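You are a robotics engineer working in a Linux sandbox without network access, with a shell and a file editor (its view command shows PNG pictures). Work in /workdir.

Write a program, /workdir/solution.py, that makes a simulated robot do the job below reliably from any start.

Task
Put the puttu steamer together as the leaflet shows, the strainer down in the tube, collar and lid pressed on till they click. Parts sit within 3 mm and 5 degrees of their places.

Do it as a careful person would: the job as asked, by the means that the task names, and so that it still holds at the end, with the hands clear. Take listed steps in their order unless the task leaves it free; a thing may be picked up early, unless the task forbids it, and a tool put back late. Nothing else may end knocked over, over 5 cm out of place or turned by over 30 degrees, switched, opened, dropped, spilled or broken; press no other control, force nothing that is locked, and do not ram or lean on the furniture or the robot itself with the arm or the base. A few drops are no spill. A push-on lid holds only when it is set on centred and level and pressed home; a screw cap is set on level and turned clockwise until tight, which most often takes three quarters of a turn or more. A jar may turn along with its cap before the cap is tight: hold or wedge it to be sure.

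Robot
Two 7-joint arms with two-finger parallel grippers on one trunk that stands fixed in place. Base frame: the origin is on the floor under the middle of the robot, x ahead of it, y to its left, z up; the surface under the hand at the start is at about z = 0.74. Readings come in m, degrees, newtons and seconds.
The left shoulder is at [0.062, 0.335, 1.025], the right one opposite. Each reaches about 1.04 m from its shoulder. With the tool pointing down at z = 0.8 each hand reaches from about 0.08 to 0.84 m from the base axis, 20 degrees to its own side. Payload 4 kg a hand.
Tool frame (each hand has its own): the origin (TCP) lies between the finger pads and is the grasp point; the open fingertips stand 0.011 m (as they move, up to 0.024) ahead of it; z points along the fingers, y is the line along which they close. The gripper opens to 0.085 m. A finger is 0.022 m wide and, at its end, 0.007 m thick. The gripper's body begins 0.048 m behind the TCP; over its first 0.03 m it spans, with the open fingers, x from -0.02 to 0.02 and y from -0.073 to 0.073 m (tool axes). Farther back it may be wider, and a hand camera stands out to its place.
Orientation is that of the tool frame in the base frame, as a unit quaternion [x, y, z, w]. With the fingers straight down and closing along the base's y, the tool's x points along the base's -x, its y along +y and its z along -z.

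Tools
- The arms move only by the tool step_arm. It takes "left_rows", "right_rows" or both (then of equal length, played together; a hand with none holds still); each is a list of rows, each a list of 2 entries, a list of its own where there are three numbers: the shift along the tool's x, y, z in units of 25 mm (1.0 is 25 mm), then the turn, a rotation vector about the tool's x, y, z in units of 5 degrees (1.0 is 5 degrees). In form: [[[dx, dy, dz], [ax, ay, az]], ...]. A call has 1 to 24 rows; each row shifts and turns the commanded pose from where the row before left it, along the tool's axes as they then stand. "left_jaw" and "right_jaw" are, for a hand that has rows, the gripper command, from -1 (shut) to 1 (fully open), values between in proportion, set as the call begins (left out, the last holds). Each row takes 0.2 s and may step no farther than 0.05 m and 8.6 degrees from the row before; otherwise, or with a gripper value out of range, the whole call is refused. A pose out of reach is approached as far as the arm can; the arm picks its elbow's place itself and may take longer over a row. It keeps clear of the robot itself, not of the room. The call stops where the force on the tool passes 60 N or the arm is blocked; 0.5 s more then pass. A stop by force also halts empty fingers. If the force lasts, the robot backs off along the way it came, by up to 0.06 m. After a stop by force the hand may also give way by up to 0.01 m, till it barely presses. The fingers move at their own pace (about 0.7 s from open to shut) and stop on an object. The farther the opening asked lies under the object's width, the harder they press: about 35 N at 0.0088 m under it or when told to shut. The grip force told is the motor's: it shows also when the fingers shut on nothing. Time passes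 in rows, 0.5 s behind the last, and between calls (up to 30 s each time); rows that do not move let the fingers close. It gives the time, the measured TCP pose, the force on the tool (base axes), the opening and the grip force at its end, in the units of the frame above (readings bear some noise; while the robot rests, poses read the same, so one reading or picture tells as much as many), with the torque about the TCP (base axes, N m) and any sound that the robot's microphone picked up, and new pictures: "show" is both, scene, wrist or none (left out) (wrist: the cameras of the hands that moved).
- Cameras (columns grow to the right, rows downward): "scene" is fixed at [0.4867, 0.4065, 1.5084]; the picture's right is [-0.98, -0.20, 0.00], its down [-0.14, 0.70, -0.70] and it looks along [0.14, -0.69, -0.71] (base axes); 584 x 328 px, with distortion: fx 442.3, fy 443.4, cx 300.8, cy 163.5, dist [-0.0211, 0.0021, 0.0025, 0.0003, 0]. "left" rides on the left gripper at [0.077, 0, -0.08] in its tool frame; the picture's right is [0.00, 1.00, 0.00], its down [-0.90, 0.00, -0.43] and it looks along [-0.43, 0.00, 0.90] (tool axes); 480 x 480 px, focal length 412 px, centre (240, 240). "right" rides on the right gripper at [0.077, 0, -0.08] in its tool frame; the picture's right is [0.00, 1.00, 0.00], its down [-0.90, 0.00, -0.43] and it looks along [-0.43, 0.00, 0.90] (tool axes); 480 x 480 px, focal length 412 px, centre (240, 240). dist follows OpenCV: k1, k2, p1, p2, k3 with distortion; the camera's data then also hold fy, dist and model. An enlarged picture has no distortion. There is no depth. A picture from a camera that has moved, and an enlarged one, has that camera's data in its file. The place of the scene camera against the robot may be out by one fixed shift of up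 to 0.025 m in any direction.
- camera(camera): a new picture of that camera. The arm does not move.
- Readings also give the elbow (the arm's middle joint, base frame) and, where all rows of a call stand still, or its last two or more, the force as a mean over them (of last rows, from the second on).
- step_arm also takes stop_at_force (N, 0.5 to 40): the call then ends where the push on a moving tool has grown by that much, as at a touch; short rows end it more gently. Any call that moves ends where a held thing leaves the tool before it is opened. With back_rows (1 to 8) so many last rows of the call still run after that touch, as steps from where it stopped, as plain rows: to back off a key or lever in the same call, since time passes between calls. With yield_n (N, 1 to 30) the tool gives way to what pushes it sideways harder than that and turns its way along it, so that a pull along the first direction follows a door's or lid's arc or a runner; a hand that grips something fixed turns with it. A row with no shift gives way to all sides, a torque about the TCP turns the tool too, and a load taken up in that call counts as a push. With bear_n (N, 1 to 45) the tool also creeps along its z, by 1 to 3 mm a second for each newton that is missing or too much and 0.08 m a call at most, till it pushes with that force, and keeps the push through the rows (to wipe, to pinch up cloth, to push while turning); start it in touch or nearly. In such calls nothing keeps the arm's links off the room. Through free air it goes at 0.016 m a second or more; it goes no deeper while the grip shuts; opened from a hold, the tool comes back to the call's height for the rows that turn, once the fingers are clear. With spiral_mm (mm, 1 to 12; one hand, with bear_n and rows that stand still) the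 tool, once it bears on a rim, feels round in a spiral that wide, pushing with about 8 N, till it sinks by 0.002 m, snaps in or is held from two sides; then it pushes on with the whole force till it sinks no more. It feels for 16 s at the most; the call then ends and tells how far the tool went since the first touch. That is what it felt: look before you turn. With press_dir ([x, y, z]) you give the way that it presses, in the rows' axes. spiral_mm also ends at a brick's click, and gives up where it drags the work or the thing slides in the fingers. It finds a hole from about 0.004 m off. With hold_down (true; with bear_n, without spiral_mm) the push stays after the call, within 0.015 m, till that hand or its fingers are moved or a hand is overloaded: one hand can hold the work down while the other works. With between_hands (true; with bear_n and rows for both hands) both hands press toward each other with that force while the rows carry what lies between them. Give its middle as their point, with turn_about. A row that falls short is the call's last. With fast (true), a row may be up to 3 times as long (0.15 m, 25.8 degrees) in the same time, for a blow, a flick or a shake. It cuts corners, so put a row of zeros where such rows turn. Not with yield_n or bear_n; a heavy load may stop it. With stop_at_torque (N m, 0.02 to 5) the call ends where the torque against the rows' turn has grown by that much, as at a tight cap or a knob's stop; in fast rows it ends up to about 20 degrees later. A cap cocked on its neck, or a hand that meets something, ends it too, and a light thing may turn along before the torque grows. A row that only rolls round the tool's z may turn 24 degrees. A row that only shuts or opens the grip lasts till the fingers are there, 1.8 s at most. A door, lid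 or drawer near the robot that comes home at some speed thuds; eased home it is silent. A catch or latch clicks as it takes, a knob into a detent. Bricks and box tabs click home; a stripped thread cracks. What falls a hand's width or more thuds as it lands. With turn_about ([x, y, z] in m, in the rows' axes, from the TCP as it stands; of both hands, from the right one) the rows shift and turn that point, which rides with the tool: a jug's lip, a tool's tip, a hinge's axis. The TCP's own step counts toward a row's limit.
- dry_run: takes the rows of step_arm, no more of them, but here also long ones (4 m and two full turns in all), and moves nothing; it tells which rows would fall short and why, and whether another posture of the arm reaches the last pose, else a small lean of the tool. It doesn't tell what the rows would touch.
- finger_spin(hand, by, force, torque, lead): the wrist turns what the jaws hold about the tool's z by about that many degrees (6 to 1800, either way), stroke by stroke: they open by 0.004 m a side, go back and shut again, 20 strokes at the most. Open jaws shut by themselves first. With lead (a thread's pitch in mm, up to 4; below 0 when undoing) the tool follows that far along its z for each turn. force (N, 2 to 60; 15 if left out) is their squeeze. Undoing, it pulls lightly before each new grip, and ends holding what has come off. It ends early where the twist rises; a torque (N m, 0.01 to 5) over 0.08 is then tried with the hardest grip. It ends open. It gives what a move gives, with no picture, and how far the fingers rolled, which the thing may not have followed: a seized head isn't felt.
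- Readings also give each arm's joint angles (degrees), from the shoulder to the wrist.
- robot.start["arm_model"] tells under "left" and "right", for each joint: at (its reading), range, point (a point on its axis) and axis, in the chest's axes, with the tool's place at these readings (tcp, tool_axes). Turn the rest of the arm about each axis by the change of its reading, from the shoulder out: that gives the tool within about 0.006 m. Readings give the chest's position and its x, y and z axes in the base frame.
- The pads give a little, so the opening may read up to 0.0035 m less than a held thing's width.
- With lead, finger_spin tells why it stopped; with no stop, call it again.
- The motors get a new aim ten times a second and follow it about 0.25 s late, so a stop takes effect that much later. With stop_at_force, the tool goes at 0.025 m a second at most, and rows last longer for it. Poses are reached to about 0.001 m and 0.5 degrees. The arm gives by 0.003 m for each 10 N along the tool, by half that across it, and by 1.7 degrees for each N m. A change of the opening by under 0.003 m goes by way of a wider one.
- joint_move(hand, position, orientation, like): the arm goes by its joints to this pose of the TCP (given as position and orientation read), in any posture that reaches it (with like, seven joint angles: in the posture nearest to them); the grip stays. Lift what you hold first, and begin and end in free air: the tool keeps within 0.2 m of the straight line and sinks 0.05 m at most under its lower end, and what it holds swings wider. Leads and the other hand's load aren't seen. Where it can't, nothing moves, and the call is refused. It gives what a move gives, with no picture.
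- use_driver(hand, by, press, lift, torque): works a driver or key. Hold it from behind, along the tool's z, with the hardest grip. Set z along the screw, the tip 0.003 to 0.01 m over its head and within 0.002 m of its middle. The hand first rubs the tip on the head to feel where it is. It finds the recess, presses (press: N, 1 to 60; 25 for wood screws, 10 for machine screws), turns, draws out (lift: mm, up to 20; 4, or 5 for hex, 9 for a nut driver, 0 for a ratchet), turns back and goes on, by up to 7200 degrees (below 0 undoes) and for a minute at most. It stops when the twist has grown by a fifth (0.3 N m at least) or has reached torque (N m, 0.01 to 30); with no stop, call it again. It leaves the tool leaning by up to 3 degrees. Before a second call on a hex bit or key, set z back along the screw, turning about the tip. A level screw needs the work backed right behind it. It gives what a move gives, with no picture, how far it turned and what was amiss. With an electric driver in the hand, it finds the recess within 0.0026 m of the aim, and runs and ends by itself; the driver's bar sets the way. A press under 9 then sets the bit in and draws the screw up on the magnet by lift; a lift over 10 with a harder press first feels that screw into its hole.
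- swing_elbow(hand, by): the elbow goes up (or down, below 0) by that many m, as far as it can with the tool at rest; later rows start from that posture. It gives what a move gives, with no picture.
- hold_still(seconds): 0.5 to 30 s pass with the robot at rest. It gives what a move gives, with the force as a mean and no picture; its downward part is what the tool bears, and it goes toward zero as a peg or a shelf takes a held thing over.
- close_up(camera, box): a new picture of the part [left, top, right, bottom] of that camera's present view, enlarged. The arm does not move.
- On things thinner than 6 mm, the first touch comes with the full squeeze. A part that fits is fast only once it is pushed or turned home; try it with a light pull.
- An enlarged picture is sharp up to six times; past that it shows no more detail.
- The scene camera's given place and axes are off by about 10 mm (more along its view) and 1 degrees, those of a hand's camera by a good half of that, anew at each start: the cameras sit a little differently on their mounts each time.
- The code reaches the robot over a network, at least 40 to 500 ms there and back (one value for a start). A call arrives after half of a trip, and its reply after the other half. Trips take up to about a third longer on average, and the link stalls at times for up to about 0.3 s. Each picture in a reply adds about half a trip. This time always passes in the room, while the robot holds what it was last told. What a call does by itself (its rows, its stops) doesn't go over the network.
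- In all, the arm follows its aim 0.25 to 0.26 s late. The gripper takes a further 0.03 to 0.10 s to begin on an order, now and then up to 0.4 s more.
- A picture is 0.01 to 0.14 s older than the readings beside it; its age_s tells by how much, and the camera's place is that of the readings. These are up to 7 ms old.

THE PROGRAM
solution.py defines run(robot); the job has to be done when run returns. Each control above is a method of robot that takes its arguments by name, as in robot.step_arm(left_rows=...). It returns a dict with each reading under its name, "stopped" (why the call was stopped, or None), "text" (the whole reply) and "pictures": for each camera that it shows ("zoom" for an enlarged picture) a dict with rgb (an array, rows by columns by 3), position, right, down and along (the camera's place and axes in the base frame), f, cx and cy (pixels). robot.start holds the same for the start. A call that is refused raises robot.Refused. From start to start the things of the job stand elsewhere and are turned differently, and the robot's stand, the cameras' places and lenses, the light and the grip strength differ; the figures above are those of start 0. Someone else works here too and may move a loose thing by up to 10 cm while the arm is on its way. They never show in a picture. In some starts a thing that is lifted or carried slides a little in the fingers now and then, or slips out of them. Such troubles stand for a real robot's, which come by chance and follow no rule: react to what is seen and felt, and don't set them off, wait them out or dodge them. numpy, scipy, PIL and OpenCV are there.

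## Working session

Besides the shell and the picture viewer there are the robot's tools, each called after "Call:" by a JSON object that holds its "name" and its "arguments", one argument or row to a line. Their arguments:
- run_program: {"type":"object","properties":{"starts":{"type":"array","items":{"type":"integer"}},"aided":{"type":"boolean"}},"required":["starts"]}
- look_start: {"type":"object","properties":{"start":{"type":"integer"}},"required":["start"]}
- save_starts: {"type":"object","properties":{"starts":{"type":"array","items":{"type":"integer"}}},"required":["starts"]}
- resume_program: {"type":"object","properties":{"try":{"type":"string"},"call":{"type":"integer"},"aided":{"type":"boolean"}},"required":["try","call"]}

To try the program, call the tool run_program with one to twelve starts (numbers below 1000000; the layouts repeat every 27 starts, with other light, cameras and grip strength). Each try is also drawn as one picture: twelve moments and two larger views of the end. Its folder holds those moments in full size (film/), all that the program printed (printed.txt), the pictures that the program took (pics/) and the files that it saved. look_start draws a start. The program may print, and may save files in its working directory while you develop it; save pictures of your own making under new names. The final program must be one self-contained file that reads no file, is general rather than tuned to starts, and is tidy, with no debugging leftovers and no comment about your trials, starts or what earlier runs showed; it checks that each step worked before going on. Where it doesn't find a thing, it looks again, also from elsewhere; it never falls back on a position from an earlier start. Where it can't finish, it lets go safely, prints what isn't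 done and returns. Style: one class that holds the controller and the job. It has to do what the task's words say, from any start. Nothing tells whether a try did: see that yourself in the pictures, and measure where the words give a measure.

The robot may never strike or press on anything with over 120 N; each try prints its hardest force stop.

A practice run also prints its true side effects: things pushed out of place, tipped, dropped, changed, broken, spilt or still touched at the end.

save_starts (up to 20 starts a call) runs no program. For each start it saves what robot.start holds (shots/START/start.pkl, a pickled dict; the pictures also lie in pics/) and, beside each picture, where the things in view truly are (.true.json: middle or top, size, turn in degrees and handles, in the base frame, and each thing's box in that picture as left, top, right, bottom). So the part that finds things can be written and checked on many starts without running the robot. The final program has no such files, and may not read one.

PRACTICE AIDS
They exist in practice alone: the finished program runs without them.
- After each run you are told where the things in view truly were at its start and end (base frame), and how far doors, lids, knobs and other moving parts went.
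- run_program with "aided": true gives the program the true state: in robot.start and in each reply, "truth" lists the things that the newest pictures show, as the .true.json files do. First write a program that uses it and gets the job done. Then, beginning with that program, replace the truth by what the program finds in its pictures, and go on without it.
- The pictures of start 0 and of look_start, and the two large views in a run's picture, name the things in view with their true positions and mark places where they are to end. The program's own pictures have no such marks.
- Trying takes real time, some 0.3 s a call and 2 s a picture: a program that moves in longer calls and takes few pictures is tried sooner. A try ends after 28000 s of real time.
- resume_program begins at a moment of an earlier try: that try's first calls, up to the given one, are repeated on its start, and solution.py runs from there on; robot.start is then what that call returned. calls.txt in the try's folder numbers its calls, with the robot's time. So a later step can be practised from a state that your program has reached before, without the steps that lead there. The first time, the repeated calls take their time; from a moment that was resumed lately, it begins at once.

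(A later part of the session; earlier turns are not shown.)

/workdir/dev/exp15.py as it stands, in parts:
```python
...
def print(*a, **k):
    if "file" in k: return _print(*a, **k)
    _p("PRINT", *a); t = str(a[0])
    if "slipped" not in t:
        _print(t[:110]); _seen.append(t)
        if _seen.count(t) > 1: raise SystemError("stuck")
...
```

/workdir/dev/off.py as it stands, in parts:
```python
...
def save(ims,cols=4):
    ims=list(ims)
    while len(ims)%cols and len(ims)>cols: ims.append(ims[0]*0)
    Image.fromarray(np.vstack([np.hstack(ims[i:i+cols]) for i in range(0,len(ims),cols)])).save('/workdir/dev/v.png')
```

Call:
{"name": "run_program", "arguments": {
  "starts": [183,184,185,186,187,188,189,190,191,192,193,194]
}}

```text
start 183: the program ran to its end; ended at 227 s after 92 calls; force stops 0; side effects: none; picture: runs/058_start183/film.png
truly, at the start (base frame, m): round-bellied steamer pot middle [0.634, -0.219, 0.795], turned -90.0 degrees; steamer tube middle [0.427, -0.111, 0.817], turned -121.0 degrees; long-stemmed strainer middle [0.478, -0.022, 0.801], turned -23.0 degrees; red rubber collar middle [0.449, -0.349, 0.752], turned -37.0 degrees; black-knobbed steamer lid middle [0.637, -0.035, 0.759], turned -37.0 degrees; brass ball stem middle [0.574, 0.068, 0.779], turned 90.0 degrees; flat brass ring middle [0.554, 0.158, 0.747], turned -90.0 degrees; tall vase stem middle [0.594, 0.248, 0.785], turned 90.0 degrees; cotton wick middle [0.699, 0.076, 0.761], turned -129.0 degrees; cotton wick middle [0.699, 0.124, 0.761], turned -176.0 degrees; cotton wick middle [0.699, 0.172, 0.761], turned 137.0 degrees; cotton wick middle [0.749, 0.076, 0.761], turned 59.0 degrees; cotton wick middle [0.749, 0.124, 0.761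], turned 12.0 degrees; steel wick tray middle [0.724, 0.148, 0.744], turned -90.0 degrees; cotton wick middle [0.699, 0.22, 0.761], turned 90.0 degrees; cotton wick middle [0.749, 0.172, 0.761], turned -35.0 degrees
truly, at the end (base frame, m): round-bellied steamer pot middle [0.634, -0.219, 0.795], turned -89.0 degrees; steamer tube middle [0.595, -0.202, 0.922], turned -109.0 degrees; long-stemmed strainer middle [0.594, -0.202, 0.927], turned -10.0 degrees; red rubber collar middle [0.594, -0.201, 0.85], turned 88.0 degrees; black-knobbed steamer lid middle [0.595, -0.202, 1.005], turned -24.0 degrees; pointed brass finial middle [0.529, 0.343, 0.772], turned 90.0 degrees; tall vase stem middle [0.594, 0.248, 0.785], turned 90.0 degrees; brass bell collar middle [0.544, 0.503, 0.75], turned -90.0 degrees; brass lamp foot middle [0.654, 0.373, 0.778], turned 90.0 degrees; flat brass ring middle [0.554, 0.158, 0.747], turned -90.0 degrees; cotton wick middle [0.699, 0.22, 0.761], turned 90.0 degrees; cotton wick middle [0.699, 0.172, 0.761], turned 137.0 degrees; brass ball stem middle [0.574, 0.068, 0.779], turned 90.0 degrees; cotton wick middle [0.749, 0.22, 0.761], turned -82.0 degrees; five-cup oil dish middle [0.703, 0.568, 0.754], turned -90.0 degrees

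start 184: the program ran to its end; ended at 225 s after 85 calls; force stops 0; side effects: none; picture: runs/058_start184/film.png
truly, at the start (base frame, m): round-bellied steamer pot middle [0.733, -0.226, 0.795], turned -93.0 degrees; steamer tube middle [0.582, -0.025, 0.817], turned 19.0 degrees; long-stemmed strainer middle [0.515, -0.187, 0.801], turned -45.0 degrees; red rubber collar middle [0.507, -0.335, 0.752], turned 89.0 degrees; black-knobbed steamer lid middle [0.814, -0.039, 0.759], turned -81.0 degrees; brass ball stem middle [0.674, 0.068, 0.779], turned 90.0 degrees; flat brass ring middle [0.654, 0.158, 0.747], turned -90.0 degrees
truly, at the end (base frame, m): round-bellied steamer pot middle [0.733, -0.226, 0.795], turned -94.0 degrees; steamer tube middle [0.694, -0.204, 0.922], turned 31.0 degrees; long-stemmed strainer middle [0.693, -0.203, 0.927], turned -33.0 degrees; red rubber collar middle [0.694, -0.204, 0.85], turned 100.0 degrees; black-knobbed steamer lid middle [0.694, -0.204, 1.005], turned -85.0 degrees; flat brass ring middle [0.654, 0.158, 0.747], turned -90.0 degrees

start 185: the program ran to its end; ended at 215 s after 88 calls; force stops 0; side effects: none; picture: runs/058_start185/film.png
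truly, at the start (base frame, m): round-bellied steamer pot middle [0.596, -0.182, 0.795], turned -91.0 degrees; steamer tube middle [0.714, -0.018, 0.817], turned -130.0 degrees; long-stemmed strainer middle [0.579, -0.03, 0.801], turned -53.0 degrees; red rubber collar middle [0.513, -0.39, 0.752], turned 172.0 degrees; black-knobbed steamer lid middle [0.626, -0.419, 0.759], turned -109.0 degrees; brass ball stem middle [0.574, 0.068, 0.779], turned 90.0 degrees; flat brass ring middle [0.554, 0.158, 0.747], turned -90.0 degrees; cotton wick middle [0.699, 0.076, 0.761], turned -129.0 degrees; tall vase stem middle [0.594, 0.248, 0.785], turned 90.0 degrees; cotton wick middle [0.699, 0.124, 0.761], turned -176.0 degrees; cotton wick middle [0.699, 0.172, 0.761], turned 137.0 degrees; cotton wick middle [0.749, 0.076, 0.761], turned 59.0 degrees; cotton wick middle [0.749, 0.124, 0.761], turned 12.0 degrees; steel wick tray middle [0.724, 0.148, 0.744], turned -90.0 degrees; cotton wick middle [0.699, 0.22, 0.761], turned 90.0 degrees; cotton wick middle [0.749, 0.172, 0.761], turned -35.0 degrees
truly, at the end (base frame, m): round-bellied steamer pot middle [0.596, -0.182, 0.795], turned -91.0 degrees; steamer tube middle [0.556, -0.162, 0.922], turned -126.0 degrees; long-stemmed strainer middle [0.557, -0.162, 0.927], turned -34.0 degrees; red rubber collar middle [0.557, -0.162, 0.85], turned -139.0 degrees; black-knobbed steamer lid middle [0.556, -0.162, 1.005], turned -60.0 degrees; tall vase stem middle [0.594, 0.248, 0.785], turned 90.0 degrees; brass lamp foot middle [0.654, 0.373, 0.778], turned 90.0 degrees; flat brass ring middle [0.554, 0.158, 0.747], turned -90.0 degrees; cotton wick middle [0.699, 0.22, 0.761], turned 90.0 degrees; cotton wick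 middle [0.699, 0.172, 0.761], turned 137.0 degrees; brass ball stem middle [0.574, 0.068, 0.779], turned 90.0 degrees; cotton wick middle [0.749, 0.22, 0.761], turned -82.0 degrees

start 186: the program ran to its end; ended at 276 s after 117 calls; force stops 0; side effects: none; picture: runs/058_start186/film.png
truly, at the start (base frame, m): round-bellied steamer pot middle [0.628, -0.161, 0.795], turned -90.0 degrees; steamer tube middle [0.667, -0.015, 0.817], turned -105.0 degrees; long-stemmed strainer middle [0.377, -0.077, 0.801], turned -123.0 degrees; red rubber collar middle [0.425, -0.345, 0.752], turned 17.0 degrees; black-knobbed steamer lid middle [0.584, -0.391, 0.759], turned 145.0 degrees; brass ball stem middle [0.574, 0.068, 0.779], turned 90.0 degrees; flat brass ring middle [0.554, 0.158, 0.747], turned -90.0 degrees; tall vase stem middle [0.594, 0.248, 0.785], turned 90.0 degrees; cotton wick middle [0.699, 0.076, 0.761], turned -129.0 degrees; cotton wick middle [0.699, 0.124, 0.761], turned -176.0 degrees
truly, at the end (base frame, m): round-bellied steamer pot middle [0.628, -0.161, 0.795], turned -90.0 degrees; steamer tube middle [0.588, -0.142, 0.922], turned -86.0 degrees; long-stemmed strainer middle [0.588, -0.141, 0.927], turned -100.0 degrees; red rubber collar middle [0.588, -0.142, 0.85], turned 77.0 degrees; black-knobbed steamer lid middle [0.588, -0.142, 1.005], turned -166.0 degrees; tall vase stem middle [0.594, 0.248, 0.785], turned 90.0 degrees; brass lamp foot middle [0.654, 0.373, 0.778], turned 90.0 degrees; flat brass ring middle [0.554, 0.158, 0.747], turned -90.0 degrees; cotton wick middle [0.699, 0.172, 0.761], turned 137.0 degrees; brass ball stem middle [0.574, 0.068, 0.779], turned 90.0 degrees; cotton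 wick middle [0.749, 0.22, 0.761], turned -82.0 degrees
the strainer slipped out of the fingers

start 187: the program ran to its end; ended at 205 s after 83 calls; force stops 0; side effects: none; picture: runs/058_start187/film.png
truly, at the start (base frame, m): round-bellied steamer pot middle [0.641, -0.18, 0.795], turned -90.0 degrees; steamer tube middle [0.607, -0.025, 0.817], turned 75.0 degrees; long-stemmed strainer middle [0.4, 0.01, 0.801], turned 5.0 degrees; red rubber collar middle [0.526, -0.353, 0.752], turned 179.0 degrees; black-knobbed steamer lid middle [0.687, -0.378, 0.759], turned -45.0 degrees; brass ball stem middle [0.574, 0.068, 0.779], turned 90.0 degrees; flat brass ring middle [0.554, 0.158, 0.747], turned -90.0 degrees
truly, at the end (base frame, m): round-bellied steamer pot middle [0.64, -0.18, 0.795], turned -90.0 degrees; steamer tube middle [0.601, -0.161, 0.922], turned 93.0 degrees; long-stemmed strainer middle [0.601, -0.16, 0.927], turned 24.0 degrees; red rubber collar middle [0.601, -0.161, 0.85], turned -163.0 degrees; black-knobbed steamer lid middle [0.601, -0.161, 1.005], turned -11.0 degrees; tall vase stem middle [0.594, 0.248, 0.785], turned 90.0 degrees; brass lamp foot middle [0.654, 0.373, 0.778], turned 90.0 degrees; flat brass ring middle [0.554, 0.158, 0.747], turned -90.0 degrees; cotton wick middle [0.699, 0.22, 0.761], turned 90.0 degrees; cotton wick middle [0.699, 0.172, 0.761], turned 137.0 degrees; brass ball stem middle [0.574, 0.068, 0.779], turned 90.0 degrees; cotton wick middle [0.749, 0.22, 0.761], turned -82.0 degrees

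start 188: the program ran to its end; ended at 187 s after 79 calls; force stops 0; side effects: none; picture: runs/058_start188/film.png
truly, at the start (base frame, m): round-bellied steamer pot middle [0.617, -0.225, 0.795], turned -94.0 degrees; steamer tube middle [0.61, -0.064, 0.817], turned -79.0 degrees; long-stemmed strainer middle [0.425, -0.06, 0.801], turned 15.0 degrees; red rubber collar middle [0.412, -0.274, 0.752], turned 172.0 degrees; black-knobbed steamer lid middle [0.64, -0.401, 0.759], turned -147.0 degrees; brass ball stem middle [0.574, 0.068, 0.779], turned 90.0 degrees; cotton wick middle [0.699, 0.076, 0.761], turned -129.0 degrees; cotton wick middle [0.699, 0.124, 0.761], turned -176.0 degrees; flat brass ring middle [0.554, 0.158, 0.747], turned -90.0 degrees; cotton wick middle [0.749, 0.076, 0.761], turned 59.0 degrees; cotton wick middle [0.749, 0.124, 0.761], turned 12.0 degrees; cotton wick middle [0.699, 0.172, 0.761], turned 137.0 degrees; steel wick tray middle [0.724, 0.148, 0.744], turned -90.0 degrees; tall vase stem middle [0.594, 0.248, 0.785], turned 90.0 degrees; cotton wick middle [0.749, 0.172, 0.761], turned -35.0 degrees; cotton wick middle [0.699, 0.22, 0.761], turned 90.0 degrees
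truly, at the end (base frame, m): round-bellied steamer pot middle [0.617, -0.225, 0.795], turned -94.0 degrees; steamer tube middle [0.578, -0.204, 0.922], turned -64.0 degrees; red rubber collar middle [0.579, -0.204, 0.85], turned -129.0 degrees; black-knobbed steamer lid middle [0.578, -0.204, 1.005], turned -103.0 degrees; pointed brass finial middle [0.529, 0.343, 0.772], turned 90.0 degrees; tall vase stem middle [0.594, 0.248, 0.785], turned 90.0 degrees; brass bell collar middle [0.544, 0.503, 0.75], turned -90.0 degrees; brass lamp foot middle [0.654, 0.373, 0.778], turned 90.0 degrees; flat brass ring middle [0.554, 0.158, 0.747], turned -90.0 degrees; cotton wick middle [0.699, 0.22, 0.761], turned 90.0 degrees; cotton wick middle [0.699, 0.172, 0.761], turned 137.0 degrees; brass ball stem middle [0.574, 0.068, 0.779], turned 90.0 degrees; cotton wick middle [0.749, 0.22, 0.761], turned -82.0 degrees; five-cup oil dish middle [0.703, 0.568, 0.754], turned -90.0 degrees

start 189: the program ran to its end; ended at 228 s after 89 calls; force stops 0; side effects: none; picture: runs/058_start189/film.png
truly, at the start (base frame, m): round-bellied steamer pot middle [0.662, -0.197, 0.795], turned -96.0 degrees; steamer tube middle [0.701, -0.034, 0.817], turned 52.0 degrees; long-stemmed strainer middle [0.553, -0.022, 0.801], turned 170.0 degrees; red rubber collar middle [0.609, -0.411, 0.752], turned 132.0 degrees; black-knobbed steamer lid middle [0.777, -0.36, 0.759], turned 12.0 degrees; brass ball stem middle [0.624, 0.068, 0.779], turned 90.0 degrees; flat brass ring middle [0.604, 0.158, 0.747], turned -90.0 degrees
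truly, at the end (base frame, m): round-bellied steamer pot middle [0.662, -0.197, 0.795], turned -95.0 degrees; steamer tube middle [0.624, -0.175, 0.922], turned 72.0 degrees; long-stemmed strainer middle [0.624, -0.175, 0.927], turned -174.0 degrees; red rubber collar middle [0.624, -0.175, 0.85], turned -166.0 degrees; black-knobbed steamer lid middle [0.624, -0.175, 1.005], turned 76.0 degrees; flat brass ring middle [0.604, 0.158, 0.747], turned -90.0 degrees; cotton wick middle [0.749, 0.22, 0.761], turned 90.0 degrees

start 190: the program ran to its end; ended at 242 s after 88 calls; force stops 0; side effects: none; picture: runs/058_start190/film.png
truly, at the start (base frame, m): round-bellied steamer pot middle [0.622, -0.192, 0.795], turned -91.0 degrees; steamer tube middle [0.441, -0.133, 0.817], turned -59.0 degrees; long-stemmed strainer middle [0.551, -0.018, 0.801], turned 158.0 degrees; red rubber collar middle [0.732, -0.413, 0.752], turned -4.0 degrees; black-knobbed steamer lid middle [0.561, -0.349, 0.759], turned 57.0 degrees; brass ball stem middle [0.574, 0.068, 0.779], turned 90.0 degrees; flat brass ring middle [0.554, 0.158, 0.747], turned -90.0 degrees; tall vase stem middle [0.594, 0.248, 0.785], turned 90.0 degrees
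truly, at the end (base frame, m): round-bellied steamer pot middle [0.621, -0.192, 0.795], turned -91.0 degrees; steamer tube middle [0.582, -0.173, 0.922], turned -43.0 degrees; long-stemmed strainer middle [0.583, -0.174, 0.927], turned 174.0 degrees; red rubber collar middle [0.582, -0.172, 0.85], turned 57.0 degrees; black-knobbed steamer lid middle [0.582, -0.173, 1.005], turned 74.0 degrees; tall vase stem middle [0.594, 0.248, 0.785], turned 90.0 degrees; flat brass ring middle [0.554, 0.158, 0.747], turned -90.0 degrees; cotton wick middle [0.699, 0.172, 0.761], turned 137.0 degrees; brass ball stem middle [0.574, 0.068, 0.779], turned 90.0 degrees; cotton wick middle [0.749, 0.22, 0.761], turned -82.0 degrees

start 191: the program ran to its end; ended at 185 s after 81 calls; force stops 0; side effects: none; picture: runs/058_start191/film.png
truly, at the start (base frame, m): round-bellied steamer pot middle [0.635, -0.259, 0.795], turned -89.0 degrees; steamer tube middle [0.623, -0.058, 0.817], turned 82.0 degrees; long-stemmed strainer middle [0.528, -0.081, 0.801], turned 125.0 degrees; red rubber collar middle [0.484, -0.434, 0.752], turned -57.0 degrees; black-knobbed steamer lid middle [0.704, -0.414, 0.759], turned 37.0 degrees; brass ball stem middle [0.624, 0.018, 0.779], turned 90.0 degrees; flat brass ring middle [0.604, 0.108, 0.747], turned -90.0 degrees; cotton wick middle [0.749, 0.026, 0.761], turned -129.0 degrees; tall vase stem middle [0.644, 0.198, 0.785], turned 90.0 degrees; cotton wick middle [0.749, 0.074, 0.761], turned -176.0 degrees; cotton wick middle [0.749, 0.122, 0.761], turned 137.0 degrees; cotton wick middle [0.799, 0.026, 0.761], turned 59.0 degrees; cotton wick middle [0.799, 0.074, 0.761], turned 12.0 degrees; steel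 wick tray middle [0.774, 0.098, 0.744], turned -90.0 degrees; cotton wick middle [0.749, 0.17, 0.761], turned 90.0 degrees; cotton wick middle [0.799, 0.122, 0.761], turned -35.0 degrees
truly, at the end (base frame, m): round-bellied steamer pot middle [0.635, -0.259, 0.795], turned -90.0 degrees; steamer tube middle [0.596, -0.241, 0.922], turned 92.0 degrees; long-stemmed strainer middle [0.596, -0.241, 0.927], turned 134.0 degrees; red rubber collar middle [0.596, -0.24, 0.85], turned -32.0 degrees; black-knobbed steamer lid middle [0.596, -0.241, 1.005], turned 47.0 degrees; tall vase stem middle [0.644, 0.198, 0.785], turned 90.0 degrees; flat brass ring middle [0.604, 0.108, 0.747], turned -90.0 degrees

start 192: the program ran to its end; ended at 227 s after 96 calls; force stops 0; side effects: none; picture: runs/058_start192/film.png
truly, at the start (base frame, m): round-bellied steamer pot middle [0.683, -0.287, 0.795], turned -87.0 degrees; steamer tube middle [0.763, -0.127, 0.817], turned -113.0 degrees; long-stemmed strainer middle [0.5, -0.179, 0.801], turned 60.0 degrees; red rubber collar middle [0.458, -0.392, 0.752], turned -7.0 degrees; black-knobbed steamer lid middle [0.612, -0.443, 0.759], turned 174.0 degrees; brass ball stem middle [0.624, -0.032, 0.779], turned 90.0 degrees; flat brass ring middle [0.604, 0.058, 0.747], turned -90.0 degrees; tall vase stem middle [0.644, 0.148, 0.785], turned 90.0 degrees; cotton wick middle [0.749, -0.024, 0.761], turned -129.0 degrees; cotton wick middle [0.749, 0.024, 0.761], turned -176.0 degrees; cotton wick middle [0.749, 0.072, 0.761], turned 137.0 degrees; cotton wick middle [0.749, 0.12, 0.761], turned 90.0 degrees; cotton wick middle [0.799, -0.024, 0.761], turned 59.0 degrees; steel wick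 tray middle [0.774, 0.048, 0.744], turned -90.0 degrees; cotton wick middle [0.799, 0.024, 0.761], turned 12.0 degrees; pointed brass finial middle [0.579, 0.243, 0.772], turned 90.0 degrees
truly, at the end (base frame, m): round-bellied steamer pot middle [0.683, -0.286, 0.795], turned -88.0 degrees; steamer tube middle [0.642, -0.268, 0.922], turned -107.0 degrees; long-stemmed strainer middle [0.642, -0.268, 0.927], turned 67.0 degrees; red rubber collar middle [0.642, -0.269, 0.85], turned -1.0 degrees; black-knobbed steamer lid middle [0.642, -0.268, 1.005], turned -179.0 degrees; pointed brass finial middle [0.579, 0.243, 0.772], turned 90.0 degrees; brass bell collar middle [0.594, 0.403, 0.75], turned -90.0 degrees; brass lamp foot middle [0.704, 0.273, 0.778], turned 90.0 degrees; tall vase stem middle [0.644, 0.148, 0.785], turned 90.0 degrees; five-cup oil dish middle [0.753, 0.468, 0.754], turned -90.0 degrees

start 193: the program ran to its end; ended at 222 s after 90 calls; force stops 0; side effects: none; picture: runs/058_start193/film.png
truly, at the start (base frame, m): round-bellied steamer pot middle [0.681, -0.19, 0.795], turned -94.0 degrees; steamer tube middle [0.758, -0.037, 0.817], turned -3.0 degrees; long-stemmed strainer middle [0.671, -0.02, 0.801], turned -148.0 degrees; red rubber collar middle [0.477, -0.288, 0.752], turned 53.0 degrees; black-knobbed steamer lid middle [0.724, -0.37, 0.759], turned -15.0 degrees
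truly, at the end (base frame, m): round-bellied steamer pot middle [0.681, -0.19, 0.795], turned -94.0 degrees; steamer tube middle [0.643, -0.169, 0.922], turned 13.0 degrees; long-stemmed strainer middle [0.642, -0.168, 0.927], turned -109.0 degrees; red rubber collar middle [0.643, -0.169, 0.85], turned 72.0 degrees; black-knobbed steamer lid middle [0.643, -0.169, 1.005], turned 2.0 degrees; pointed brass finial middle [0.629, 0.343, 0.772], turned 90.0 degrees; brass lamp foot middle [0.754, 0.373, 0.778], turned 90.0 degrees; flat brass ring middle [0.654, 0.158, 0.747], turned -90.0 degrees

start 194: the program ran to its end; ended at 256 s after 95 calls; force stops 0; side effects: none; picture: runs/058_start194/film.png
truly, at the start (base frame, m): round-bellied steamer pot middle [0.639, -0.168, 0.795], turned -92.0 degrees; steamer tube middle [0.748, -0.022, 0.817], turned 179.0 degrees; long-stemmed strainer middle [0.421, -0.067, 0.801], turned 99.0 degrees; red rubber collar middle [0.395, -0.331, 0.752], turned 29.0 degrees; black-knobbed steamer lid middle [0.661, -0.374, 0.759], turned 160.0 degrees; brass ball stem middle [0.574, 0.068, 0.779], turned 90.0 degrees; flat brass ring middle [0.554, 0.158, 0.747], turned -90.0 degrees; tall vase stem middle [0.594, 0.248, 0.785], turned 90.0 degrees; cotton wick middle [0.699, 0.076, 0.761], turned -129.0 degrees; cotton wick middle [0.699, 0.124, 0.761], turned -176.0 degrees; cotton wick middle [0.699, 0.172, 0.761], turned 137.0 degrees; pointed brass finial middle [0.529, 0.343, 0.772], turned 90.0 degrees; cotton wick middle [0.699, 0.22, 0.761], turned 90.0 degrees; steel wick tray middle [0.724, 0.148, 0.744], turned -90.0 degrees; cotton wick middle [0.749, 0.076, 0.761], turned 59.0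 degrees; cotton wick middle [0.749, 0.124, 0.761], turned 12.0 degrees
truly, at the end (base frame, m): round-bellied steamer pot middle [0.639, -0.168, 0.795], turned -92.0 degrees; steamer tube middle [0.601, -0.148, 0.922], turned -176.0 degrees; long-stemmed strainer middle [0.6, -0.147, 0.927], turned 118.0 degrees; red rubber collar middle [0.6, -0.147, 0.85], turned 138.0 degrees; black-knobbed steamer lid middle [0.601, -0.148, 1.005], turned -166.0 degrees; pointed brass finial middle [0.529, 0.343, 0.772], turned 90.0 degrees; tall vase stem middle [0.594, 0.248, 0.785], turned 90.0 degrees; brass bell collar middle [0.544, 0.503, 0.75], turned -90.0 degrees; brass lamp foot middle [0.654, 0.373, 0.778], turned 90.0 degrees; flat brass ring middle [0.554, 0.158, 0.747], turned -90.0 degrees; cotton wick middle [0.699, 0.22, 0.761], turned 90.0 degrees; cotton wick middle [0.699, 0.172, 0.761], turned 137.0 degrees; brass ball stem middle [0.574, 0.068, 0.779], turned 90.0 degrees; cotton wick middle [0.749, 0.22, 0.761], turned -82.0 degrees
```

```bash
cd /workdir && cmp core.py solution.py && cmp solution.py runs/058_start188/solution.py && echo same; for s in $(seq 183 194); do echo -n "$s: "; cat runs/058_start$s/printed.txt | tr '\n' ';'; echo; done; ls runs/058_start188/pics | grep png | tr '\n' ' '; python3 - <<'E'
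from PIL import Image
import glob
fs=sorted(glob.glob('/workdir/runs/058_start188/pics/*_right.png'))[-24:]
W=Image.new('RGB',(8*200,3*200))
for i,f in enumerate(fs): W.paste(Image.open(f).resize((200,200)),(i%8*200,i//8*200))
W.save('/workdir/dev/v.png'); print([f.split('/')[-1][:3] for f in fs])
E
```

```text
same
183: 
184: 
185: 
186: the strainer slipped out of the fingers;
187: 
188: 
189: 
190: 
191: 
192: 
193: 
194: 
000_left.png 000_right.png 000_scene.png 009_right.png 012_right.png 014_right.png 017_right.png 020_right.png 021_right.png 022_right.png 025_right.png 028_right.png 029_right.png 030_right.png 032_right.png 034_right.png 037_right.png 038_right.png 040_right.png 043_right.png 045_right.png 047_right.png 048_right.png 049_right.png 051_right.png 053_right.png 056_right.png 058_right.png 059_right.png 060_right.png 063_right.png 066_right.png 067_right.png 068_right.png 073_right.png 075_right.png 078_right.png 079_right.png 080_right.png 081_right.png 084_right.png 086_right.png 088_right.png 089_right.png 090_right.png 091_right.png 093_right.png 095_right.png 096_right.png 104_right.png ['056', '058', '059', '060', '063', '066', '067', '068', '073', '075', '078', '079', '080', '081', '084', '086', '088', '089', '090', '091', '093', '095', '096', '104']
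```

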